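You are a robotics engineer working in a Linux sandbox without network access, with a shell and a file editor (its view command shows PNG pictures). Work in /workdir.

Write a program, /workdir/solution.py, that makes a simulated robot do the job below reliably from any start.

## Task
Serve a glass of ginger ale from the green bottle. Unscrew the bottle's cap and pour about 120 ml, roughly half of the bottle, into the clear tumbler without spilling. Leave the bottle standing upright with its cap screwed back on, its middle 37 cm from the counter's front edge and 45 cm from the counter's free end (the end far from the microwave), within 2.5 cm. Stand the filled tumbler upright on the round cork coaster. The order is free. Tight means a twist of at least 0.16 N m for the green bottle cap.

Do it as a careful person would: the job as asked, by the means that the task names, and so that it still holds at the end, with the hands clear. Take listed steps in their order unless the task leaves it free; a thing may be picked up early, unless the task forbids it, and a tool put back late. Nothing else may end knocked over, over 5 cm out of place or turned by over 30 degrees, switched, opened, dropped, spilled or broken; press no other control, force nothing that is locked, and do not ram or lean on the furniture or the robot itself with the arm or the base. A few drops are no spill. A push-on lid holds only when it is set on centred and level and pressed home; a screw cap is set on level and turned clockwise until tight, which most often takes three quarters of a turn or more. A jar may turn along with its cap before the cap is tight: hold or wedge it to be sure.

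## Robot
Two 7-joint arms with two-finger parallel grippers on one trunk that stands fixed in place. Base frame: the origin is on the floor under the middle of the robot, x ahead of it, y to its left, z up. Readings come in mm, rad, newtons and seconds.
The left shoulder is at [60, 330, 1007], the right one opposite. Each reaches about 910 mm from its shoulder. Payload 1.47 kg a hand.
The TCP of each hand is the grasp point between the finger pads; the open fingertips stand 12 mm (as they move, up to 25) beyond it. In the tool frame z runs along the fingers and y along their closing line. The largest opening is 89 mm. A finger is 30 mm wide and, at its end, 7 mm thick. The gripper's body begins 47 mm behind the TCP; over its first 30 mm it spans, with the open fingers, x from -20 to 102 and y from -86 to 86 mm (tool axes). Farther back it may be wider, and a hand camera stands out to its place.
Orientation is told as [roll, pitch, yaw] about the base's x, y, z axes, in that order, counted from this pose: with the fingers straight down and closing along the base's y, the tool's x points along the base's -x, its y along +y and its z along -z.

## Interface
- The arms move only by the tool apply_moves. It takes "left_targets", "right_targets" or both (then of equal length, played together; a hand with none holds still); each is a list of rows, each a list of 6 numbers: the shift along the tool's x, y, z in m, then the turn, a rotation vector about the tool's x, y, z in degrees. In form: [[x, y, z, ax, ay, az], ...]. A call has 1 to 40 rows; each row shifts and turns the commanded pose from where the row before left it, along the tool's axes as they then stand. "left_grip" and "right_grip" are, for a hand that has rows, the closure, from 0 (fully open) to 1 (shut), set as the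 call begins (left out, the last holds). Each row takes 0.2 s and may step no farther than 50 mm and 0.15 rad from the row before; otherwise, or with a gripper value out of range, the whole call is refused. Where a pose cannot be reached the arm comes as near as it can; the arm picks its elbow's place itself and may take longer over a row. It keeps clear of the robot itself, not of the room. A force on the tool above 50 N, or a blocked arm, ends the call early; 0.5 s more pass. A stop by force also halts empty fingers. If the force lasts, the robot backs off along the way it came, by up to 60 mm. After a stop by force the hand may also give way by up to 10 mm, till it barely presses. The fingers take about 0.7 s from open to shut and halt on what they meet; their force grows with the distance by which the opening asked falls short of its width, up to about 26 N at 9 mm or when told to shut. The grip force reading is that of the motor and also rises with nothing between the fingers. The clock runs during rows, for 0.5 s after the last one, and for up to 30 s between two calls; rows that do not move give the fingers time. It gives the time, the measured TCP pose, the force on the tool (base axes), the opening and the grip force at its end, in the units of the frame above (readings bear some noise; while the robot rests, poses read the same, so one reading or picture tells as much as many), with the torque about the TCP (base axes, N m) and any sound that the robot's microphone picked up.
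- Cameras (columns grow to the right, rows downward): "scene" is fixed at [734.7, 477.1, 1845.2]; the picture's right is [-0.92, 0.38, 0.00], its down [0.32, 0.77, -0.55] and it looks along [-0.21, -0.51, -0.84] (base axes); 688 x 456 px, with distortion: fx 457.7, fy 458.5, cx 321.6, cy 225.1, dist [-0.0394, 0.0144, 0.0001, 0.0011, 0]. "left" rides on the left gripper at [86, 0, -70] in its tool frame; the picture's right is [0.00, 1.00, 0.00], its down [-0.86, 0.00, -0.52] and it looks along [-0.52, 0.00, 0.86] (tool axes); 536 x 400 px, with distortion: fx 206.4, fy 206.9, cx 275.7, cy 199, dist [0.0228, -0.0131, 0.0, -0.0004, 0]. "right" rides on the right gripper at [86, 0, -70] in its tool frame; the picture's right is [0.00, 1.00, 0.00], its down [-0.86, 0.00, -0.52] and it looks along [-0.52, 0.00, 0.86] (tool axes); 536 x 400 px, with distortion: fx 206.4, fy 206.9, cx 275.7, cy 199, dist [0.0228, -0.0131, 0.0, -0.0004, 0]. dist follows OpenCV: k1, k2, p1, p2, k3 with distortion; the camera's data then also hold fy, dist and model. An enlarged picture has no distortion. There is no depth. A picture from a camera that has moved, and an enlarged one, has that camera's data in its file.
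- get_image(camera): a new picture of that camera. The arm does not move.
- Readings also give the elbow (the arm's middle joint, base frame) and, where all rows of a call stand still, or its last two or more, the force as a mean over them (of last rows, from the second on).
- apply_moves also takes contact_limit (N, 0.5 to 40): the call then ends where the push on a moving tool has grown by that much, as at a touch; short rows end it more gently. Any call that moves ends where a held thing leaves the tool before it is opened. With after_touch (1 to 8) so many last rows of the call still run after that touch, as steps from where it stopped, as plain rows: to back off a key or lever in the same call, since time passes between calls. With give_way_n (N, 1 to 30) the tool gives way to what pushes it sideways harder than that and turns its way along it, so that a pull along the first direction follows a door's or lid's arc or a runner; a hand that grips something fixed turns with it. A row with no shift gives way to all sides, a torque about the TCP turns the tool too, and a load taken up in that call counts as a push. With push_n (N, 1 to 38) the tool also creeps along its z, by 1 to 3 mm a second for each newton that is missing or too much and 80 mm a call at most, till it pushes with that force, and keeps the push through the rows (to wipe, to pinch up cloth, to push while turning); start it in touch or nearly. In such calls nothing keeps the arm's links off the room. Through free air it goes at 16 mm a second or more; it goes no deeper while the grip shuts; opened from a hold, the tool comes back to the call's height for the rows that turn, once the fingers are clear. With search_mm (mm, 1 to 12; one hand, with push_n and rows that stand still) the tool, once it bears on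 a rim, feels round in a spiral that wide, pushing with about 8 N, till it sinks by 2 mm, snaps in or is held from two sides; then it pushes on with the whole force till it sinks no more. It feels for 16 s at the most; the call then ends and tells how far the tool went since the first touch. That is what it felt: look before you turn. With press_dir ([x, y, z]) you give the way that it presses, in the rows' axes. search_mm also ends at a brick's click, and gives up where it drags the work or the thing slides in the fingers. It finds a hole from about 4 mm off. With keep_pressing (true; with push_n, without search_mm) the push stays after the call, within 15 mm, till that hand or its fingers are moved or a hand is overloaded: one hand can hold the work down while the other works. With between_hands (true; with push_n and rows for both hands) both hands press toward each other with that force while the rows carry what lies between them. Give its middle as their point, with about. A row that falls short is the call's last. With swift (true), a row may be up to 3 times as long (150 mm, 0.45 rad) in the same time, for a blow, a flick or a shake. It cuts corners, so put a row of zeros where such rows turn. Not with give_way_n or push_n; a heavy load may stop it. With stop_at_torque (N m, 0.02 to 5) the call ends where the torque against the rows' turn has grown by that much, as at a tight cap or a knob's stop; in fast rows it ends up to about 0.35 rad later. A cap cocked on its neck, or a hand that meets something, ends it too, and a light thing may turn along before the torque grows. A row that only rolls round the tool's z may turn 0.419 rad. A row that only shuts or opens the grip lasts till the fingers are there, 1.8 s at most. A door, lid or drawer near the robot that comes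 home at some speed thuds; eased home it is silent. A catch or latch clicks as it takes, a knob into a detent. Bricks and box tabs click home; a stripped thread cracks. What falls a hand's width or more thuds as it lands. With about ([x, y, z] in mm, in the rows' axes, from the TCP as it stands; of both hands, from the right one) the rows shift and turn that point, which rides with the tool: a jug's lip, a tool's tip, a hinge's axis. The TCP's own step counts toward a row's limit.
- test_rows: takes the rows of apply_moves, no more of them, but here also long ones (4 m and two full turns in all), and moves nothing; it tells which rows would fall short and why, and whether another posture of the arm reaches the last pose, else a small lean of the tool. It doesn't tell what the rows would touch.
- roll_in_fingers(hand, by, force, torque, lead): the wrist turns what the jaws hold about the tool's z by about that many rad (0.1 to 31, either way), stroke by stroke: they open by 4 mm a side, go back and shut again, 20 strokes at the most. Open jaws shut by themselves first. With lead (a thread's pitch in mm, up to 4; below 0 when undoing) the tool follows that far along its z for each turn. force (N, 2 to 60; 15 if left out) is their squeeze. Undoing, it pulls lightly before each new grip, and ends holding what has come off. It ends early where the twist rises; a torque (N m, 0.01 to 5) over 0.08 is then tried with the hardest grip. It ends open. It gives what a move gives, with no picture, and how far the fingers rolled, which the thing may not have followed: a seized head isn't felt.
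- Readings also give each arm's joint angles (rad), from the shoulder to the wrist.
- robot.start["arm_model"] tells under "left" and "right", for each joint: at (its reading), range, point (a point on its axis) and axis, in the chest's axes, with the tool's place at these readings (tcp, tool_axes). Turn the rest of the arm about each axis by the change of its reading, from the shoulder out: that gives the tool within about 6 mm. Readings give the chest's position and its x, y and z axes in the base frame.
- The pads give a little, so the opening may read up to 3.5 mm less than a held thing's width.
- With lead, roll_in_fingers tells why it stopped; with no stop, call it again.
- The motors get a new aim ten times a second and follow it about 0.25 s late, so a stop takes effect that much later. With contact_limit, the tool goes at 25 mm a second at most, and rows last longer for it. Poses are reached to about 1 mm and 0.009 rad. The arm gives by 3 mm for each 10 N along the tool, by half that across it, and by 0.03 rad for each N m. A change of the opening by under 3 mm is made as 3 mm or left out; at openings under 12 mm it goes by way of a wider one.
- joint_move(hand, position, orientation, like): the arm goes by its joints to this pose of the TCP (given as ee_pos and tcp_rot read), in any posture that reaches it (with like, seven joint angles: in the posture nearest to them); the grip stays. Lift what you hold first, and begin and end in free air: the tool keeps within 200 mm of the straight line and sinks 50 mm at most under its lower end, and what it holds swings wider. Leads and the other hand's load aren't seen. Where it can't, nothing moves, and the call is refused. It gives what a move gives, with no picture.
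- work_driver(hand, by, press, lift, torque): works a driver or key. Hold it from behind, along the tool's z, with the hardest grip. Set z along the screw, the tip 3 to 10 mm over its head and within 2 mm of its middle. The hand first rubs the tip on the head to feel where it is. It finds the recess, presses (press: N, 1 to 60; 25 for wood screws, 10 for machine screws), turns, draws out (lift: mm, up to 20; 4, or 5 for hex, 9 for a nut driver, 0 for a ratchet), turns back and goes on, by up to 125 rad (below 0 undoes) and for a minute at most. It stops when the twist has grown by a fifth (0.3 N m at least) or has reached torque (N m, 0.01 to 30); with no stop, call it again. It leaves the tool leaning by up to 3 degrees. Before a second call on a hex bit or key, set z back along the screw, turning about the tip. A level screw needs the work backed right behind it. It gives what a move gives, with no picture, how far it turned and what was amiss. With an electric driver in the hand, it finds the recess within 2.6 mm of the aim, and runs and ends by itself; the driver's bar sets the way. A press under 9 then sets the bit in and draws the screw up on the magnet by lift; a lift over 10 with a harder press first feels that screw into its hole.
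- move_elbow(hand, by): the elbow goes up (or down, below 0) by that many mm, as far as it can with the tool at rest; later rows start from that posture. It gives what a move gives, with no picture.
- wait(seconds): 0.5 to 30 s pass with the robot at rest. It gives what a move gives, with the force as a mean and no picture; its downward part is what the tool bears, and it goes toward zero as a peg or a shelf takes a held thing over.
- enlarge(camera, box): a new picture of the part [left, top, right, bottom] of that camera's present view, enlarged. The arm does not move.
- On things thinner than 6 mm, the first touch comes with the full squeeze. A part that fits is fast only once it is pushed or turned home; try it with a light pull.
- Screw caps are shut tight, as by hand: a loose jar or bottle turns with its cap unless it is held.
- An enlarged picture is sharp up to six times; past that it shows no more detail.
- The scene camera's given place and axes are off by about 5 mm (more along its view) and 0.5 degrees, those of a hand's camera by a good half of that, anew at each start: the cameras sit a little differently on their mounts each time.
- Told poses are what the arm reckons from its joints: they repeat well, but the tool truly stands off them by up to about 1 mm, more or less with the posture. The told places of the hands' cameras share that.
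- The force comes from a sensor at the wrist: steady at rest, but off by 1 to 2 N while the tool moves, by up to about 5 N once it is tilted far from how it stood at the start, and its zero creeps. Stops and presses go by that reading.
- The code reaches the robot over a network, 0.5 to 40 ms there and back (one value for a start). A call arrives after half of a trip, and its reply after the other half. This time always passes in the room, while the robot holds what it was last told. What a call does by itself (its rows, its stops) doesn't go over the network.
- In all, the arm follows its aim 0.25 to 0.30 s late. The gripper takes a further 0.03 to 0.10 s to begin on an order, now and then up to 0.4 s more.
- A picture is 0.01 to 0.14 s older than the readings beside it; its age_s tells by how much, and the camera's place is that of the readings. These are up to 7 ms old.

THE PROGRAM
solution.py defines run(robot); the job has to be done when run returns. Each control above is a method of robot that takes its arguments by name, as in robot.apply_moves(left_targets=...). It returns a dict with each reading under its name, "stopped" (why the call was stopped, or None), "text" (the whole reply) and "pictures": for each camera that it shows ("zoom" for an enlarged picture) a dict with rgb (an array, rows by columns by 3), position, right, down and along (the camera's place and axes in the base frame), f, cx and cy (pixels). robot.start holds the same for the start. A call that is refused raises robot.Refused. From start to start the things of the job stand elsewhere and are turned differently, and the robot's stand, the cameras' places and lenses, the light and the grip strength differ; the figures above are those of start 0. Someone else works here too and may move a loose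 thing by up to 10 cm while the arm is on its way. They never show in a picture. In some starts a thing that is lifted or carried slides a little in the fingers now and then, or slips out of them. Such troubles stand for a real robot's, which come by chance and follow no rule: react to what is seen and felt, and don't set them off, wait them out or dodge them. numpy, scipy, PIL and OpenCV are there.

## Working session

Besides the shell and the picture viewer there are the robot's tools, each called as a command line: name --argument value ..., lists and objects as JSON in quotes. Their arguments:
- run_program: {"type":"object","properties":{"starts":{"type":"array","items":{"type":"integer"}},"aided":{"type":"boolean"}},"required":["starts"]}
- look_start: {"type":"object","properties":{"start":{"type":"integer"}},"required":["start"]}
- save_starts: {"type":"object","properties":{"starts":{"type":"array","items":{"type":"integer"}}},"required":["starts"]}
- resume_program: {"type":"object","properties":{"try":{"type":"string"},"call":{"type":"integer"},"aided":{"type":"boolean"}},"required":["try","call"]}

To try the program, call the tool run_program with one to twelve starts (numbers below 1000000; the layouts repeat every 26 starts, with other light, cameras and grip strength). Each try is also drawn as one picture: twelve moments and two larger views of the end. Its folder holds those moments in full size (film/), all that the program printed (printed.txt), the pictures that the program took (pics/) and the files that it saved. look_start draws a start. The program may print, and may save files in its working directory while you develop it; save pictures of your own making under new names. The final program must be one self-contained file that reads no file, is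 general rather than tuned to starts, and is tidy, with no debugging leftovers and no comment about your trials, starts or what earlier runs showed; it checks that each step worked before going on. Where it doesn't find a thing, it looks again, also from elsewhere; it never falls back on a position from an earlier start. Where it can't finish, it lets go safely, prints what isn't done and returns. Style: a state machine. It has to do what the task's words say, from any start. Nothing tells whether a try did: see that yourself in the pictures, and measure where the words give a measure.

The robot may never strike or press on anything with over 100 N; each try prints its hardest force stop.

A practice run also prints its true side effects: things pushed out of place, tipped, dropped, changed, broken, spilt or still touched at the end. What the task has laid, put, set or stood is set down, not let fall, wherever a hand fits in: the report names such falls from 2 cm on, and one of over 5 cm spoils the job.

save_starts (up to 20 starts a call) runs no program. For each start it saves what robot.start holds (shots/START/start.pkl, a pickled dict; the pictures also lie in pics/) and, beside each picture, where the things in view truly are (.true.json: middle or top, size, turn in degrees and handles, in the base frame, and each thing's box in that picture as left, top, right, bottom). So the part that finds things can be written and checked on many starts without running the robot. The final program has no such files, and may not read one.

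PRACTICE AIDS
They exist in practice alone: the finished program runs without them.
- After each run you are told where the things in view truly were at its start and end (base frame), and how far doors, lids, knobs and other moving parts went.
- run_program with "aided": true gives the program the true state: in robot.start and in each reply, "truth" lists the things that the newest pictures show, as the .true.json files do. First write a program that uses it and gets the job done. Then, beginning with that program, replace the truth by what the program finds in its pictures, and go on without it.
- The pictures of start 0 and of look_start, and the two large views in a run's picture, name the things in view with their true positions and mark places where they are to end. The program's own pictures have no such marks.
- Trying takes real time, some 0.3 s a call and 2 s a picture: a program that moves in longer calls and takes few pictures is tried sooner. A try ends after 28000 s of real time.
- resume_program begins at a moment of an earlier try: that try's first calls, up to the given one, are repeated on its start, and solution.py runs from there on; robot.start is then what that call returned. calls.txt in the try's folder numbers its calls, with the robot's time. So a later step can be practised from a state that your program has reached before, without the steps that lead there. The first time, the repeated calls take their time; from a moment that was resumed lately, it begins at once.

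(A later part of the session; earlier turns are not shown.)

```bash
cd /workdir/dev; cat src/a_head.py; cat devlog.py ev.py mk.sh lg.sh; ls /workdir /workdir/tries 2>/dev/null | head -60
```

```text
"""Serve a glass of ginger ale: a state machine for a robot with two arms.

The tumbler is stood on the coaster.  One hand holds the bottle from the side while the other
takes the cap off and lays it by.  The pour is weighed at the wrist, the cap is screwed back on,
and the bottle is left at its place.  Lengths are in mm, in the robot's base frame.
"""
import collections
import copy
import functools
import itertools
import time
import types
import warnings

import cv2
import numpy as np
from scipy import ndimage
from scipy.optimize import least_squares
from scipy.spatial.transform import Rotation

# What the task asks for.
PORTION_ML = 120.0
PLACE_FROM_FRONT, PLACE_FROM_END = 370.0, 450.0
TIGHT_NM = 0.16

# The things.  Heights count from a thing's foot, outlines are (height, radius).
COUNTER_HEIGHT, COUNTER_DEPTH = 925.0, 680.0
BOTTLE_BODY = np.array([(0, 23), (6, 27), (87, 27), (100, 26), (110, 23), (120, 17.3), (130, 12)])
BOTTLE_NECK = np.array([(130, 12.3), (149, 12.3)])
BOTTLE_CAP = np.array([(133, 14.5), (137.3, 15), (151, 15), (152, 14)])
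BOTTLE_R, MOUTH_H, MOUTH_R, LABEL_TOP = 27.0, 149.0, 12.3, 91.0
RING_LOW, RING_TOP, RING_R = 133.0, 137.0, 14.5
CAP_R, CAP_H, CAP_TOP, THREAD_PITCH = 15.0, 15.0, 152.3, 3.0
TUMBLER_R, TUMBLER_H, RIM_R = 40.0, 92.0, 38.3
COASTER_R, COASTER_H = 50.0, 6.0

HANDS = ("left", "right")
OTHER = {"left": "right", "right": "left"}
SIDE = {"left": 1.0, "right": -1.0}
OPENING = 88.8
UP = np.array([0.0, 0.0, 1.0])
FINGERS_DOWN = np.diag([-1.0, 1.0, -1.0])


class Trouble(Exception):
    """A step has not worked."""


# ---------------------------------------------------------------------------- geometry

def turn(vector):
    """Rotation matrix of a rotation vector (or of a stack of them)."""
    return Rotation.from_rotvec(np.asarray(vector, float)).as_matrix()


def turn_of(matrix):
    """Rotation vector of a rotation matrix (or of a stack of them)."""
    return Rotation.from_matrix(matrix).as_rotvec()


def norm(vector):
    return np.linalg.norm(vector, axis=-1)


def unit(vector):
    return vector / norm(vector)[..., None]


def heading(degrees):
    angle = np.radians(degrees)
    return np.stack([np.cos(angle), np.sin(angle), np.zeros_like(angle)], -1)


def at(xy, z):
    return np.array([xy[0], xy[1], z], float)


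def bearing(vector):
    return np.degrees(np.arctan2(vector[..., 1], vector[..., 0]))


def aim(yaw, pitch):
    """Tool axes with the fingers along yaw, pitch degrees under level, and the camera on top."""
    ahead, pitch = heading(yaw), np.radians(pitch)[..., None]
    z = ahead * np.cos(pitch) - UP * np.sin(pitch)
    x = ahead * np.sin(pitch) + UP * np.cos(pitch)
    return np.stack([x, np.cross(z, x), z], -1)


def circle(radius, count=48):
    return radius * heading(np.arange(count) * 360.0 / count)


def box_points(low, high, spacing):
    """A lattice of points that fills a box."""
    ticks = [np.linspace(a, b, int(abs(b - a) // spacing) + 2) for a, b in zip(low, high)]
    return np.array(list(itertools.product(*ticks)))


def fingertip(width):
    """How far the fingertips stand beyond the TCP at this opening."""
    return np.sqrt(55.0 ** 2 - (35.5 - (OPENING - width) / 2) ** 2) - 30.0


def hand_boxes(width):
    """Boxes in tool axes that hold the gripper at this opening; the last one is its camera."""
    half, tip = width / 2, fingertip(width)
    boxes = [((-22, -52, -90), (22, 52, -47)), ((-34, -52, -150), (34, 52, -90)),
             ((-55, -22, -122), (-30, 22, -83))]
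    for s in (-1, 1):
        boxes += [((-16, s * half, tip - 42), (16, s * (half + 13), tip)),
                  ((-16, s * half, tip - 58), (16, s * (half + 26), tip - 42)),
                  ((-16, s * half, tip - 85), (16, s * (half + 42), tip - 58))]
    return boxes + [((72, -17, -100), (106, 17, -62))]


# ---- dev logging
import pickle as _pk, traceback as _tb
np.set_printoptions(precision=2, suppress=True, linewidth=200)
_L = open('log.txt', 'w'); _N = [0]; _TR = {}; _T0 = time.time(); _pr = print
def print(*a):
    _pr(*a, file=_L); _L.flush()
def say(*a):
    print(*a); _pr(*a)
_call = Body.call
def _c(self, control, **kw):
    t = time.time(); _N[0] += 1
    self.now = {k: v for k, v in self.now.items() if 'mean force' not in k and k != 'truth'}
    brief = {k: (len(v) if k.endswith('targets') else (np.round(v, 2).tolist() if isinstance(v, (list, float)) else v)) for k, v in kw.items() if k not in ('position', 'orientation')}
    try: r = _call(self, control, **kw)
    except Trouble as e:
        print('#%d' % _N[0], control, brief, 'REFUSED', e); raise
    hs = [h for h in HANDS if h+'_targets' in kw or kw.get('hand') == h] or (list(HANDS) if control == 'wait' else [])
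    extra = [l for l in r['text'].split('\n') if not l.startswith(('left_', 'right_', 'chest', 'clock', 'truth')) and l.strip() and 'picture' not in l[:40]]
    print('#%d t=%.1f (%.0fs)' % (_N[0], r['clock'], time.time()-t), control, brief, *['| %s p%s w%.1f F%s T%s q%s' % (h[0], r[h+'_ee_pos'], r[h+'_width'], r.get(h+'_mean force', r[h+'_ft_force']), r[h+'_ft_torque'], np.round(r[h+'_joint angles'], 2).tolist()) for h in hs], 'STOP %s' % r['stopped'] if r['stopped'] else '', [e[:260] for e in extra] if extra and control not in ('enlarge', 'get_image') else '')
    for th in r.get('truth') or []:
        if any(w in th['name'] for w in ('green', 'tumbler', 'coaster')) and 'centre' in th:
            c = np.array(th['centre'])
            if th['name'] not in _TR or norm(c-_TR[th['name']]) > 1.2: print('      truth', th['name'], c, {k: v for k, v in th.items() if k not in ('name', 'centre', 'box', 'size', 'turn')} or '')
            _TR[th['name']] = c
    return r
Body.call = _c
_view = Body.view
def _v(self, camera, picture):
    v = _view(self, camera, picture)
    d = {k: x for k, x in picture.items() if k != 'rgb'}
    _pk.dump(dict(camera=camera, picture=d, png=cv2.imencode('.jpg', v.rgb[:, :, ::-1], [1, 97])[1], mount=v.mount.copy(), clear=cv2.imencode('.png', np.clip(v.free/8, 0, 255).astype(np.uint8))[1], truth=dict(_TR), state={k: x for k, x in self.now.items() if k not in ('pictures', 'text')}), open('v%03d_%s.pkl' % (_N[0], camera), 'wb'))
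    return v
Body.view = _v
_ft = find_thing
def find_thing(name, views, *a):
    r = _ft(name, views, *a); print('      find', name, len(views), [(f.round(1).tolist(), round(float(s), 2)) for f, s in r]); return r
_ns = neck_shift
def neck_shift(*a):
    r = _ns(*a); print('      neck_shift', r); return r
_ll = liquid_level
def liquid_level(*a):
    r = _ll(*a); print('      level', r); return r
_ca = cap_attitude
def cap_attitude(view, foot, guess):
    r = _ca(view, foot, guess); print('      attitude', r, 'hollow %.3f' % hollowness(view, r[0], r[1]*np.sign(unit(view.place-foot) @ r[1]))); return r
_gw = Gauge.weigh
def _w(self, c, n):
    _gw(self, c, n); print('      weigh tilt %.1f N %.2f poured %.1f V0 %.1f full_at %.1f' % (self.tilt, n, self.poured, self.mean(self.first), self.full_at()))
Gauge.weigh = _w
_on = Job.over_neck
def _o(self, *a):
    global best_offset
    bo = best_offset
    def spy(*x):
        r = bo(*x); print('      neck', r[0], round(float(r[1]), 2)); return r
    best_offset = spy
    try: r = _on(self, *a)
    finally: best_offset = bo
    print('      neck at', r); return r
Job.over_neck = _o
_rg = Job.regrip
def _r(self, hand):
    print('  -- regrip'); _rg(self, hand)
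Job.regrip = _r
def _wrap(n):
    f = getattr(Job, n)
    def g(self):
        print('=====', n)
        def plain(v):
            if isinstance(v, World): return ('W', {k: x for k, x in vars(v).items()})
            if isinstance(v, Gauge): return ('U', dict(vars(v)))
            if isinstance(v, CapWay): return ('V', None)
            if isinstance(v, Hold): return ('H', [plain(x) for x in v])
            if isinstance(v, Grip): return ('G', tuple(v))
            if isinstance(v, types.SimpleNamespace): return ('S', {k: plain(x) for k, x in vars(v).items()})
            if isinstance(v, dict): return ('D', {k: plain(x) for k, x in v.items()})
            if isinstance(v, tuple): return ('T', [plain(x) for x in v])
            return ('V', v)
        if n in ('hold', 'uncap', 'pour', 'put_back', 'recap', 'transfer', 'recover', 'right_cap'):
            _pk.dump((n, {k: plain(v) for k, v in vars(self).items() if k not in ('body', 'planner')}, self.body.mounts, {c: (v.rgb.shape, v.focal, v.middle, v.dist, v.told_place, v.told_axes) for c, v in self.body.first_views.items()}, self.body.first_poses), open('job%03d.pkl' % _N[0], 'wb'))
        try: r = f(self)
        except Trouble as e:
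            print('  !! #%d' % _N[0], n, 'TROUBLE', e); raise
        if n in ('decide', 'prepare'): print('   errand', self.errand, '\n   serving', self.serving, '\n   resting', self.resting)
        if n == 'survey': print('   corner', self.world.corner, self.body.mounts)
        if n == 'pour': say('poured %.1f level %s V0 %.1f' % (self.gauge.poured, self.gauge.level, self.gauge.mean(self.gauge.first)))
        if n in STOP_AFTER: return None
        return r
    g.__name__ = n; setattr(Job, n, g)
STOP_AFTER = ()
for _n in ('survey', 'decide', 'prepare', 'right_cap', 'transfer', 'hold', 'uncap', 'pour', 'put_back', 'recap', 'inspect', 'recover', 'give_up'): _wrap(_n)
RESUME = None
def restore(robot):
    import base64, zlib
    snap, st, call = _pk.loads(zlib.decompress(base64.b85decode(RESUME))); _N[0] = call
    n, state, mounts = _pk.loads(snap)[:3]
    st['pictures'] = {c: {**p, 'rgb': np.zeros(p['rgb'], np.uint8)} for c, p in st['pictures'].items()}
    j = Job(types.SimpleNamespace(start=st)); j.body.robot = robot
    j.body.now = {**st, **robot.start}
    for c in mounts: j.body.mounts[c][:] = mounts[c]
    def back(p):
        k, v = p
        if k == 'W':
            w = World.__new__(World); vars(w).update(v); return w
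        if k == 'U':
            w = Gauge(); vars(w).update(v); return w
        if k == 'H': return Hold(*[back(x) for x in v])
        if k == 'G': return Grip(*v)
        if k == 'S': return types.SimpleNamespace(**{a: back(x) for a, x in v.items()})
        if k == 'D': return {a: back(x) for a, x in v.items()}
        if k == 'T': return tuple(back(x) for x in v)
        return v
    vars(j).update({k: back(v) for k, v in state.items()})
    j.body.call('wait', seconds=0.5)
    return j, n
def experiment(j, n):
    j.survey = getattr(j, n); j.run()
def run(robot):
    if RESUME: j, n = restore(robot)
    else:
        j = Job(robot)
        _pk.dump({**robot.start, 'pictures': {c: {**p, 'rgb': p['rgb'].shape} for c, p in robot.start['pictures'].items()}}, open('start.pkl', 'wb'))
    try: experiment(j, n) if RESUME else j.run()
    except Exception: say(_tb.format_exc()[-900:])
    _pr('end t=%.0f real=%.0f calls=%d setbacks=%d' % (j.body.now['clock'], time.time()-_T0, _N[0], j.setbacks), list(j.left_undone()))
#!/usr/bin/env python3
# ev.py NNN: events of a batch
import sys,glob,re
for d in sorted(glob.glob('/workdir/runs/%s_start*'%sys.argv[1]),key=lambda s:int(s.split('start')[1])):
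    try: L=open(d+'/log.txt').read().split('\n')
    except FileNotFoundError: continue
    out=[]; n=0; stops=0
    for l in L:
        m=re.match(r'#(\d+)',l)
        if m:
            n=int(m[1])
            if re.search(r"contact_limit': (1\.|2\.)",l) and 'STOP' in l: out.append('s%d'%n)
        if l.startswith('====='):
            if l[6:] not in ('decide','prepare'): out.append(l[6:].upper()[:5])
        elif '!!' in l: out.append('['+l.strip()[3:].replace('TROUBLE ','')+']')
        elif '-- regrip' in l: out.append('rg%d'%n)
        elif l.startswith('poured'): out.append(l.replace(' level',' lv'))
    print(d.split('_')[-1],' '.join(out))
#!/bin/bash
cat "$@" > /workdir/solution.py; python3 -m py_compile /workdir/solution.py && echo ok
#!/bin/bash
# compact log: lg.sh run from to
python3 - "$@" <<'P'
import sys,re
a=int(sys.argv[2]) if len(sys.argv)>2 else 0; b=int(sys.argv[3]) if len(sys.argv)>3 else 9999; n=0
for l in open('/workdir/runs/'+sys.argv[1]+'/log.txt'):
    m=re.match(r'#(\d+)',l)
    if m: n=int(m[1])
    if not a<=n<=b: continue
    l=re.sub(r"\"(left|right) joints allow[^\"]*(\"|$),? ?","",l); l=re.sub(r"; the commanded pose now[^[]*","",l); l=l.replace(" []","")
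    l=re.sub(r"'(left|right)_targets'",'n',l); l=re.sub(r", 'like': \[[^]]*\]","",l); l=re.sub(r" q\[[^]]*\]","",l); l=l.replace('apply_moves ','').replace("'","").replace(', ',',')
    l=re.sub(r"\{yaw: ([-\d.]+),tilt: ([\d.]+),foot_top_z: (\[.*\])\}",r"yaw \1 tilt \2 \3",l); l=re.sub(r",box: \[.*\]","",l); l=re.sub(r' +',' ',l)
    if l.startswith((' errand',' serving',' 2.',' -')) : continue
    print(l.rstrip()[:330])
P
/workdir:
__pycache__
dev
my
pics
runs
shots
solution.py
start0
```

```bash
cd /workdir/dev; cat src/c_plan.py
```

```text
# ---------------------------------------------------------------------------- planning

Grip = collections.namedtuple("Grip", "height pitch width cost")
Leg = collections.namedtuple("Leg", "place axes width without load", defaults=(OPENING, (), 0.0))

HOLDER, CAPPER = "right", "left"
BODY_GRIP = Grip(61.0, 5.0, 52.0, 0.0)
GRIPS = {"bottle": [BODY_GRIP] + [Grip(155.0, pitch, 30.0, 6.0) for pitch in (25.0, 45.0, 65.0)],
         "tumbler": [Grip(74.0, pitch, 78.5, abs(pitch - 50) / 30) for pitch in (30, 50, 70, 88)]}
SIZES = {"bottle": (BOTTLE_R, CAP_TOP), "tumbler": (TUMBLER_R, TUMBLER_H),
         "cap": (CAP_R + 2, 2 * CAP_R)}
CAP_GRIP_H, CAP_OPENING, CAP_LOOK_H = 165.0, 46.0, 210.0
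CAP_CARRY_H, CAP_HOVER_H, CAP_LOW_H = 165.0, 50.0, 12.0
STANDOFF, LIFT, FREE_H, CLUTTER_H = 80.0, 26.0, 225.0, 190.0
WRIST_REACH = 635.0

# Where the loose cap's middle lies in the tool, with the fingers straight down and slanting;
# and the pitches at which it is picked up and laid down: unlike ones give it a quarter turn.
STRAIGHT_PINCH, SLANT_PINCH = (0.0, 0.0, CAP_GRIP_H - CAP_TOP + CAP_H / 2), (-9.0, 0.0, 23.2)
CAP_PITCHES = ((90.0, 90.0), (30.0, 30.0), (30.0, 120.0), (120.0, 30.0))

# Postures to start from; mirrored poses of the two arms have the same joint angles.
SEEDS = np.array([[0.5, -0.05, -0.25, 1.45, 0.0, 1.74, 0.25],
                  [-0.4, 0.55, 0.1, 1.8, 1.65, 1.4, -2.35],
                  [-0.8, 0.75, 0.7, 1.7, 1.2, 1.4, -1.9],
                  [0.9, 0.55, -0.1, 1.8, -1.65, 1.4, 2.35]])

# The way of the bottle's lip: tilt, distance short of the tumbler's middle, height over its rim.
LIP_WAY = np.array([(0, 100, 83), (22, 64, 82), (45, 24, 62), (60, 19, 39), (80, 15, 23),
                    (95, 13, 17), (115, 11, 17)], float)


class Arm:
    """One arm's kinematics, for stacks of postures."""

    def __init__(self, model, chest_place, chest_axes):
        chest = np.array(chest_axes, float)
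        self.zero = np.array(model["at"])
        self.low, self.high = np.array(model["range"]).T
        self.pivots = np.array(model["point"]) @ chest + chest_place
        self.hinges = unit(np.array(model["axis"]) @ chest)
        self.tcp = np.array(model["tcp"]) @ chest + chest_place
        self.axes = Rotation.from_matrix((np.array(model["tool_axes"]) @ chest).T).as_matrix()
        self.shoulder = self.pivots[1]

    def forward(self, q):
        """The tool's place and axes, and each joint's pivot and hinge."""
        axes, shift = np.tile(np.eye(3), (len(q), 1, 1)), np.zeros((len(q), 3))
        pivots, hinges = [], []
        for angle, pivot, hinge in zip((q - self.zero).T, self.pivots, self.hinges):
            pivots.append(axes @ pivot + shift)
            hinges.append(axes @ hinge)
            axes = axes @ turn(angle[:, None] * hinge)
            shift = pivots[-1] - axes @ pivot
        return axes @ self.tcp + shift, axes @ self.axes, np.stack(pivots, 1), np.stack(hinges, 1)

    def solve(self, q, place, axes, rounds):
        """Postures that reach the poses with the least change, and by how many mm they miss."""
        for k in range(rounds + 1):
            tcp, tool, pivots, hinges = self.forward(q)
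            error = np.hstack([(place - tcp) / 300, turn_of(axes @ tool.transpose(0, 2, 1))])
            if k == rounds:
                return q, 300 * norm(error)
            rates = np.concatenate([np.cross(hinges, tcp[:, None] - pivots) / 300, hinges], 2)
            gram = rates.transpose(0, 2, 1) @ rates + 5e-4 * np.eye(6)
            change = (rates @ np.linalg.solve(gram, error[..., None]))[..., 0]
            change /= np.maximum(np.abs(change).max(1, keepdims=True) / 0.4, 1)
            q = np.clip(q + change, self.low, self.high)

    def balls(self, q):
        """Middles of the balls that hold the arm's links; their radii are BALL_RADII."""
        tcp, tool, pivots, hinges = self.forward(q)
        elbow, wrist = pivots[:, 3], pivots[:, 4]
        forearm = unit(hinges[:, 4] * ((wrist - elbow) * hinges[:, 4]).sum(1, keepdims=True))
        middles = [(self.shoulder + elbow) / 2, elbow, elbow - 80 * hinges[:, 3]]
        middles += [wrist - back * forearm - aside * hinges[:, 3]
                    for back, aside in ((285, 82), (215, 50), (215, 0), (145, 0), (75, 0))]
        middles += [wrist + aside * hinges[:, 5] for aside in (-55, 55)]
        middles += [tcp + tool @ point for point in ((0, 0, -255), (0, 0, -210), (0, 0, -165),
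                                                     (0, 0, -110), (89, 0, -81), (0, 0, -35))]
        return np.stack(middles, 1)


BALL_RADII = np.array([60, 65, 55, 55, 50, 50, 48, 48, 48, 48, 45, 45, 45, 62, 30, 65], float)
WRIST, LINKS = 8, 13


@functools.lru_cache(maxsize=None)
def hand_points(width):
    return np.vstack([box_points(low, high, 45.0) for low, high in hand_boxes(width)])


class World:
    """The counter, the clutter on it, and where the things of the job stand."""

    def __init__(self, corner, clutter, feet):
        self.corner, self.top, self.feet = corner, corner[2], feet
        self.cap_axis = UP
        self.goal = corner + (PLACE_FROM_FRONT, PLACE_FROM_END, 0)
        grid = plan_grid(SURVEY_LOW, SURVEY_HIGH, MAP_STEP, self.top)
        for foot in feet.values():
            clutter = clutter & (norm((grid - foot)[..., :2]) > 75)
        self.to_clutter = np.maximum(ndimage.distance_transform_edt(~clutter) * MAP_STEP - 22, 0)

    def inside(self, points):
        """How far inside the counter's front edge and free end."""
        return (points[..., :2] - self.corner[:2]).min(-1)

    def clearance(self, points, without=()):
        """Distance from points to the wall, the clutter and the things."""
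        height = points[..., 2] - self.top
        cells = np.clip((points[..., :2] - SURVEY_LOW) / MAP_STEP + 0.5, 0,
                        np.array(self.to_clutter.shape) - 1).astype(int)
        gap = np.hypot(self.to_clutter[cells[..., 0], cells[..., 1]],
                       np.maximum(height - CLUTTER_H, 0))
        gap = np.minimum(gap, self.corner[0] + COUNTER_DEPTH - points[..., 0])
        for name, (radius, tall) in SIZES.items():
            if name in self.feet and name not in without:
                away = points - self.feet[name]
                gap = np.minimum(gap, np.hypot(np.maximum(norm(away[..., :2]) - radius, 0),
                                               np.maximum(away[..., 2] - tall, 0)))
        return gap

    def above(self, points):
        """Distance from points to the counter."""
        return np.hypot(np.minimum(self.inside(points), 0), np.maximum(points[..., 2] - self.top, 0))

    def room(self, points, without=()):
        """The radius that is free round spots of the counter."""
        spots = points * (1, 1, 0) + self.top * UP
        return np.minimum(self.clearance(spots, without), self.inside(spots))

    def free_spots(self, name, low, high, step):
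        """Spots of the bare counter where this thing could stand."""
        spots = plan_grid(low, high, step, self.top).reshape(-1, 3).astype(float)
        radius = SIZES[name][0]
        return spots[(self.room(spots, (name,)) > radius + 45)
                     & (norm(spots - self.feet["coaster"]) > radius + COASTER_R + 15)]

    def supposing(self, **feet):
        """The world with things at other feet, or (None) gone."""
        other = copy.copy(self)
        other.feet = {name: foot for name, foot in {**self.feet, **feet}.items() if foot is not None}
        return other


def strain(value, least, easy):
    """A cost that grows as value sinks from easy to least, and is endless below that."""
    return np.where(value < least, np.inf, np.maximum((easy - value) / (easy - least), 0) ** 2)


def posture_cost(arm, q, world, others, leg):
    """How awkward postures are: near a joint's end, the arm's full reach, or anything else."""
    tcp, tool, pivots, _ = arm.forward(q)
    balls = arm.balls(q)
    points = tcp[:, None] + hand_points(leg.width) @ tool.transpose(0, 2, 1)
    links = np.minimum(world.clearance(balls, leg.without), world.above(balls)) - BALL_RADII
    costs = [3 * strain(np.minimum(q - arm.low, arm.high - q).min(1), 0.1, 0.45),
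             3 * strain(WRIST_REACH - norm(pivots[:, 4] - arm.shoulder), 0, 50),
             4 * strain(links[:, :WRIST].min(1), 15, 55),
             4 * strain(links[:, WRIST:LINKS].min(1), 6, 35),
             4 * strain(world.clearance(points, leg.without).min(1), 7, 45),
             strain(world.above(points).min(1), 6, 12),
             3 * strain((norm(balls[:, :, None] - others) - BALL_RADII
                         - BALL_RADII[:, None]).min((1, 2)), 5, 60),
             3 * strain((norm(balls[:, WRIST:, None] - balls[:, None, :2]) - BALL_RADII[WRIST:, None]
                         - BALL_RADII[:2]).min((1, 2)), 10, 60),
             3 * strain(norm((balls[:, WRIST:] - arm.shoulder)[..., :2]).min(1), 150, 220)]
    if leg.load:
        costs.append(4 * strain(world.room(tcp, leg.without) - leg.load, 0, 45))
    if leg.load and "tumbler" not in leg.without:
        costs.append(4.0 * (norm((tcp - world.feet["coaster"])[:, :2]) < COASTER_R + leg.load))
    return sum(costs)


def rehearse(arm, q, cost, legs, world, others):
    """Follows the legs from a stack of postures as the arm would.  Gives end postures and costs."""
    q, cost = q.copy(), cost + np.zeros(len(q))
    for leg in legs:
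        live = np.flatnonzero(np.isfinite(cost))
        if not len(live):
            break
        place, axes, _, _ = arm.forward(q[live])
        shift = np.broadcast_to(leg.place, (len(q), 3))[live] - place
        swing = turn_of(np.broadcast_to(leg.axes, (len(q), 3, 3))[live] @ axes.transpose(0, 2, 1))
        count = int(max(norm(shift).max() / 35, norm(swing).max() / 0.2)) + 1
        worst = np.zeros(len(live))
        for share in np.linspace(0, 1, count + 1)[1:]:
            k = np.flatnonzero(np.isfinite(worst))
            if not len(k):
                break
            moved, miss = arm.solve(q[live[k]], place[k] + share * shift[k],
                                    turn(share * swing[k]) @ axes[k], 2)
            jump = np.abs(moved - q[live[k]]).max(1)
            worst[k] = np.maximum(worst[k], posture_cost(arm, moved, world, others, leg)
                                  + strain(-miss, -3, -2) + 3 * strain(-jump, -0.6, -0.3))
            q[live[k]] = moved
        cost[live] += worst
    return q, cost


def enter(arm, seeds, leg, world, others):
    """Postures in which the arm stands at a leg's end, and their costs."""
    q, miss = arm.solve(seeds, leg.place, leg.axes, 18)
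    return q, posture_cost(arm, q, world, others, leg) + strain(-miss, -2, -1)


def choices(**options):
    """Every combination of the options, as arrays of equal length."""
    picks = np.array(list(itertools.product(*(range(len(v)) for v in options.values()))))
    picks = picks.reshape(-1, len(options)).T
    return types.SimpleNamespace(**{name: np.asarray(values, float)[pick]
                                    for (name, values), pick in zip(options.items(), picks)})


def reach_legs(world, name, foot, grip, yaw):
    """From free air down to the place before a thing, and on to the grip."""
    axes, grasp = aim(yaw, grip.pitch), foot + grip.height * UP
    ready = grasp - STANDOFF * axes[..., 2]
    entry = ready + np.maximum(world.top + FREE_H - ready[..., 2:], 0) * UP
    return [Leg(entry, axes), Leg(ready, axes), Leg(grasp, axes, OPENING, (name,))]


def carry_legs(name, grip, stops):
    """Lifted, past stops of (foot, yaw), and down at the last."""
    level = np.maximum(stops[0][0][..., 2:], stops[-1][0][..., 2:]) + LIFT
    places = [foot * (1, 1, 0) + level * UP for foot, _ in stops] + [stops[-1][0]]
    yaws = [yaw for _, yaw in stops] + [stops[-1][1]]
    return [Leg(place + grip.height * UP, aim(yaw, grip.pitch), grip.width, (name,), SIZES[name][0])
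            for place, yaw in zip(places, yaws)]


def pour_leg(tumbler, yaw, tilt, slid=(0.0, 0.0)):
    """The holder's pose with the bottle tilted over the tumbler.

    slid is how far the mouth lies off its place in the upright grip: ahead, and up.
    """
    ahead = heading(yaw)
    toward = np.cross(ahead, UP)
    offset = slid[0] * ahead + (slid[1] + MOUTH_H - BODY_GRIP.height) * UP + MOUTH_R * toward
    short, over = (np.interp(tilt, LIP_WAY[:, 0], column) for column in LIP_WAY.T[1:])
    tip = turn(np.radians(tilt) * ahead)
    lip = tumbler - short * toward + (TUMBLER_H + over) * UP
    return Leg(lip - np.einsum("...ij,...j->...i", tip, offset), tip @ aim(yaw, BODY_GRIP.pitch),
               BODY_GRIP.width, ("bottle", "tumbler"))


def pour_legs(tumbler, yaw):
    beside = pour_leg(tumbler, yaw, 0)._replace(without=("bottle",), load=BOTTLE_R)
    return [beside] + [pour_leg(tumbler, yaw, tilt) for tilt in (22, 45, 60, 80, 102)]


def holder_legs(world, foot, first, yaw=None):
    """The holder's way to the bottle, and on through a pour at this yaw if there is one."""
    legs = [leg._replace(without=("bottle",))
            for leg in reach_legs(world, "bottle", foot, BODY_GRIP, first)]
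    if yaw is not None:
        legs += carry_legs("bottle", BODY_GRIP, [(foot, first)])[:1]
        legs += pour_legs(world.feet["tumbler"], yaw)
    return legs


def neck_leg(foot, height, yaw):
    return Leg(foot + height * UP, aim(yaw, 90.0), CAP_OPENING, ("bottle",))


def pinch_leg(foot, axis, yaw, pitch, over=0.0):
    """The pose that has the loose cap between the fingertips, or one so far over it."""
    axes, pinch = aim(yaw, pitch), STRAIGHT_PINCH if pitch == 90 else SLANT_PINCH
    return Leg(foot + cap_middle(axis) + np.multiply.outer(over, UP) - axes @ pinch, axes, CAP_OPENING)


class Planner:
    """Plans by rehearsing many ways at once.  The arm that does not work waits, parked."""

    def __init__(self, arms):
        self.arms = arms
        self.parked = {hand: self.posture(hand, (350, 520, 1215), 30, 90) for hand in HANDS}
        self.others = {hand: arms[OTHER[hand]].balls(self.parked[OTHER[hand]][None])[0]
                       for hand in HANDS}

    def posture(self, hand, place, yaw, pitch):
        """A plain posture for a pose given for the left hand, and mirrored for the right."""
        place = np.multiply(place, (1, SIDE[hand], 1))
        return self.arms[hand].solve(SEEDS[:1], place, aim(SIDE[hand] * yaw, pitch), 40)[0][0]

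    def swing_cost(self, world, hand, start, end, others=None):
        """The cost of going from one posture to another by the joints."""
        arm, share = self.arms[hand], np.linspace(0, 1, 25)[1:, None]
        q = start + share * (end - start)
        tcp = arm.forward(np.vstack([start, q]))[0]
        astray = norm(tcp[1:] - tcp[0] - share * (tcp[-1] - tcp[0])).max()
        sinks = min(tcp[0, 2], tcp[-1, 2]) - tcp[:, 2].min()
        cost = posture_cost(arm, q, world, self.others[hand] if others is None else others,
                            Leg(None, None)).max()
        return cost + strain(-astray, -190, -140) + strain(-sinks, -45, -25)

    def pick(self, world, hand, postures, costs):
        """The cheapest way that the arm can swing into from where it is parked."""
        order = np.argsort(costs)[:12]
        totals = [costs[k] + self.swing_cost(world, hand, self.parked[hand], postures[k])
                  if np.isfinite(costs[k]) else np.inf for k in order]
        return order[np.argmin(totals)], min(totals)

    def transfer(self, world, name, target, grips):
        """The best way for one hand to stand a thing at the target, or None."""
        foot, best = world.feet[name], None
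        aside = np.cross(UP, unit((target - foot) * (1, 1, 0) + (1e-6, 0, 0)))
        after = world.supposing(**{name: target})
        for bends in ([0.0], [-220.0, -150.0, -90.0, 90.0, 150.0, 220.0]):
            for grip, hand in itertools.product(grips, HANDS):
                if best and best.cost < grip.cost + 1:
                    continue
                arm, others = self.arms[hand], self.others[hand]
                slants = -SIDE[hand] * (np.arange(20, 120, 15) if grip is BODY_GRIP
                                        else np.arange(-60, 61, 30))
                c = choices(seed=SEEDS, first=slants, last=slants, bend=bends)
                first = bearing(foot - arm.shoulder) + c.first
                last = bearing(target - arm.shoulder) + c.last
                via = (foot + target) / 2 + c.bend[:, None] * aside
                stops = [(foot, first), (via, (first + last) / 2), (target, last)]
                legs = reach_legs(world, name, foot, grip, first) + carry_legs(name, grip, stops)
                q, cost = enter(arm, c.seed, legs[0], world, others)
                end, cost = rehearse(arm, q, cost, legs[1:], world, others)
                entry, ready, _ = reach_legs(world, name, target, grip, last)
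                _, cost = rehearse(arm, end, cost, [ready._replace(without=(name,)), entry],
                                   after, others)
                cost += grip.cost + np.abs(first - last) / 90 + np.abs(c.bend) / 100
                k, total = self.pick(world, hand, q, cost)
                if total < (best.cost if best else np.inf):
                    best = types.SimpleNamespace(hand=hand, grip=grip, first=first[k], last=last[k],
                                                 via=via[k], posture=q[k], cost=total)
            if best and best.cost < 12:
                break
        return best

    def pourings(self, world, sites):
        """The yaws of the holder, and what pouring so would cost at each site of the tumbler."""
        arm, others, yaws = self.arms[HOLDER], self.others[HOLDER], np.arange(12.0, 135, 12)
        c = choices(seed=SEEDS[1:3], site=sites, yaw=yaws)
        legs = [leg._replace(without=("bottle", "tumbler")) for leg in pour_legs(c.site, c.yaw)]
        q, cost = enter(arm, c.seed, legs[0], world, others)
        cost = rehearse(arm, q, cost, legs[1:], world, others)[1]
        return yaws, cost.reshape(2, len(sites), len(yaws)).min(0)

    def serving(self, world, pouring=True):
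        """Where the bottle is opened or shut, how it is held and how it is poured, or None."""
        holder, capper, others = self.arms[HOLDER], self.arms[CAPPER], self.others[HOLDER]
        world, yaws = world.supposing(cap=None), [75.0]
        if pouring:
            yaws, (cost,) = self.pourings(world, [world.feet["tumbler"]])
            yaws = [yaws[k] for k in np.argsort(cost)[:4] if np.isfinite(cost[k])]
        if not yaws:
            return None

        stations = np.vstack([world.feet["bottle"],
                              world.free_spots("bottle", (430, -240), (640, 330), 30)])
        legs = [neck_leg(stations, h, bearing(stations - capper.shoulder))
                for h in (FREE_H + 10, CAP_GRIP_H)]
        capping, merit = rehearse(capper, np.tile(self.parked[CAPPER], (len(stations), 1)), 0.0,
                                  legs, world, self.others[CAPPER])
        near = pour_leg(world.feet["tumbler"], yaws[0], 0).place if pouring else stations[0]
        merit += norm(stations - near) / 100 + 3 * strain(world.inside(stations), 0, 150)
        merit[1:] += 8
        picks = [k for k in np.argsort(merit)[:30] if np.isfinite(merit[k])]
        if not picks:
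            return None

        c = choices(seed=SEEDS[1:3], pick=picks, slant=np.arange(25, 105, 15), yaw=yaws)
        pick = c.pick.astype(int)
        foot = stations[pick]
        first = bearing(foot - holder.shoulder) + c.slant
        legs = holder_legs(world, foot, first, c.yaw if pouring else None)
        q, cost = enter(holder, c.seed, legs[0], world, others)
        held, cost = rehearse(holder, q, cost + merit[pick] + np.abs(first - c.yaw) / 60, legs[1:3],
                              world, others)
        apart = norm(holder.balls(held)[:, :, None] - capper.balls(capping[pick])[:, None, :LINKS])
        cost += 3 * strain((apart - BALL_RADII[:, None] - BALL_RADII[:LINKS]).min((1, 2)), 20, 80)
        cost = rehearse(holder, held, cost, legs[3:], world, others)[1]
        k, total = self.pick(world, HOLDER, q, cost)
        if not np.isfinite(total):
            return None
        return types.SimpleNamespace(hand=HOLDER, grip=BODY_GRIP, station=foot[k], first=first[k],
                                     yaw=c.yaw[k] if pouring else None, posture=q[k], held=held[k],
                                     capping=capping[pick[k]], cost=total)

    def sites(self, world):
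        """Places to fill the tumbler at, the best first."""
        free = world.free_spots("tumbler", (540, -20), (690, 260), 70)
        free = free[norm(free - world.feet["bottle"]) > 130]
        cost = self.pourings(world, free)[1].min(1) + norm(free - (580, 120, world.top)) / 100
        offers = [(world.feet["tumbler"], 0.5), (world.feet["coaster"] + COASTER_H * UP, 0.0)]
        rated = []
        for site, extra in offers + [(free[k], 3.0) for k in np.argsort(cost)[:2]]:
            serving = self.serving(world.supposing(tumbler=site))
            if serving:
                rated.append((serving.cost + extra, site))
        return [site for _, site in sorted(rated, key=lambda pair: pair[0])]

    def resting(self, world, serving, spots=None):
        """The best spot for the cap to wait on while the holder has the bottle, or None.

        The way between the neck and the spot passes over neither the holder nor the tumbler.
        """
        holder, capper, foot = self.arms[HOLDER], self.arms[CAPPER], serving.station
        world = world.supposing(bottle=foot, cap=None)
        if spots is None:
            spots = world.free_spots("cap", foot[:2] - 285, foot[:2] + 300, 30)
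        away = spots - foot
        way = foot + np.linspace(0.2, 1, 12)[:, None, None] * away
        merit = (norm(away) / 50 + 3 * strain(world.inside(spots), 20, 140)
                 + strain(norm(way - world.feet["tumbler"]).min(0), 60, 110)
                 + strain(unit(away + 1e-6) @ heading(serving.first), -0.4, 0.2))
        picks = [k for k in np.argsort(merit)[:50] if np.isfinite(merit[k])]
        if not picks:
            return None
        c = choices(pick=picks, slant=np.arange(-135, 136, 45), swing=(-90, 90))
        pick = c.pick.astype(int)
        spot, yaw = spots[pick], bearing(foot - capper.shoulder) + c.slant
        across = pinch_leg(spot, UP, yaw, 90.0, CAP_CARRY_H)._replace(without=("bottle",))
        q, cost = rehearse(capper, np.tile(serving.capping, (len(pick), 1)), merit[pick], [across],
                           world, self.others[CAPPER])
        cost += (np.abs(c.slant) + np.abs(c.slant + c.swing)) / 200
        legs = [pinch_leg(spot, UP, turned, 90.0, CAP_LOW_H) for turned in (yaw, yaw + c.swing)]
        cost = rehearse(capper, q, cost, legs, world, holder.balls(serving.held[None])[0])[1]
        legs = holder_legs(world, foot, serving.first, serving.yaw)
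        order = np.argsort(cost)
        tries = [k for k in order[np.sort(np.unique(pick[order], return_index=True)[1])][:8]
                 if np.isfinite(cost[k])]
        totals = [rehearse(holder, serving.posture[None], cost[k], legs, world.supposing(cap=spot[k]),
                           self.others[HOLDER])[1][0] for k in tries]
        if not np.isfinite(totals).any():
            return None
        k = tries[np.argmin(totals)]
        return types.SimpleNamespace(spot=spot[k], yaw=yaw[k], swing=c.swing[k], cost=min(totals))

    def righting(self, world, target):
        """The best way for one hand to bring the cap nearer to lying top up at the target, or None."""
        foot, axis, best = world.feet["cap"], world.cap_axis, None
        world, lying = world.supposing(cap=None), abs(axis[2]) < 0.5
        yaws = bearing(axis) + np.arange(0, 360, 180 if lying else 30)
        spots = np.vstack([target, world.free_spots("cap", (470, -200), (700, 450), 70)])
        for hand, (first, last) in itertools.product(HANDS, CAP_PITCHES[:None if lying else -1]):
            arm, others, c = self.arms[hand], self.others[hand], choices(seed=SEEDS, yaw=yaws)
            entry, near = (pinch_leg(foot, axis, c.yaw, first, over) for over in (FREE_H - 25, 15.0))
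            start, cost = enter(arm, c.seed, entry, world, others)
            q, cost = rehearse(arm, start, cost, [near], world, others)
            picks = [k for k in np.argsort(cost)[:5] if np.isfinite(cost[k])]
            if not picks:
                continue
            d = choices(pick=picks, spot=spots, swing=(-90, -45, 0, 45, 90), over=(LIFT, 180.0))
            pick = d.pick.astype(int)
            yaw = c.yaw[pick]
            after = aim(yaw + d.swing, last) @ aim(yaw, first).transpose(0, 2, 1) @ axis
            cost = (cost[pick] + 15 * (1 - after[:, 2]) + norm(d.spot - target) / 40 + d.over / 30
                    + np.abs(d.swing) / 90 + 3 * strain(world.inside(d.spot), 20, 140))
            cost[np.argsort(cost)[250:]] = np.inf
            legs = [pinch_leg(foot, axis, yaw, first, d.over)]
            legs += [pinch_leg(d.spot, after, yaw + d.swing, last, over)
                     for over in (d.over, 15.0, FREE_H - 25)]
            k, total = self.pick(world, hand, start[pick],
                                 rehearse(arm, q[pick], cost, legs, world, others)[1])
            if total < (best.cost if best else np.inf):
                best = types.SimpleNamespace(hand=hand, posture=start[pick[k]], yaw=yaw[k], first=first,
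                                             last=last, swing=d.swing[k], over=d.over[k],
                                             spot=d.spot[k], after=after[k], cost=total)
        return best
```

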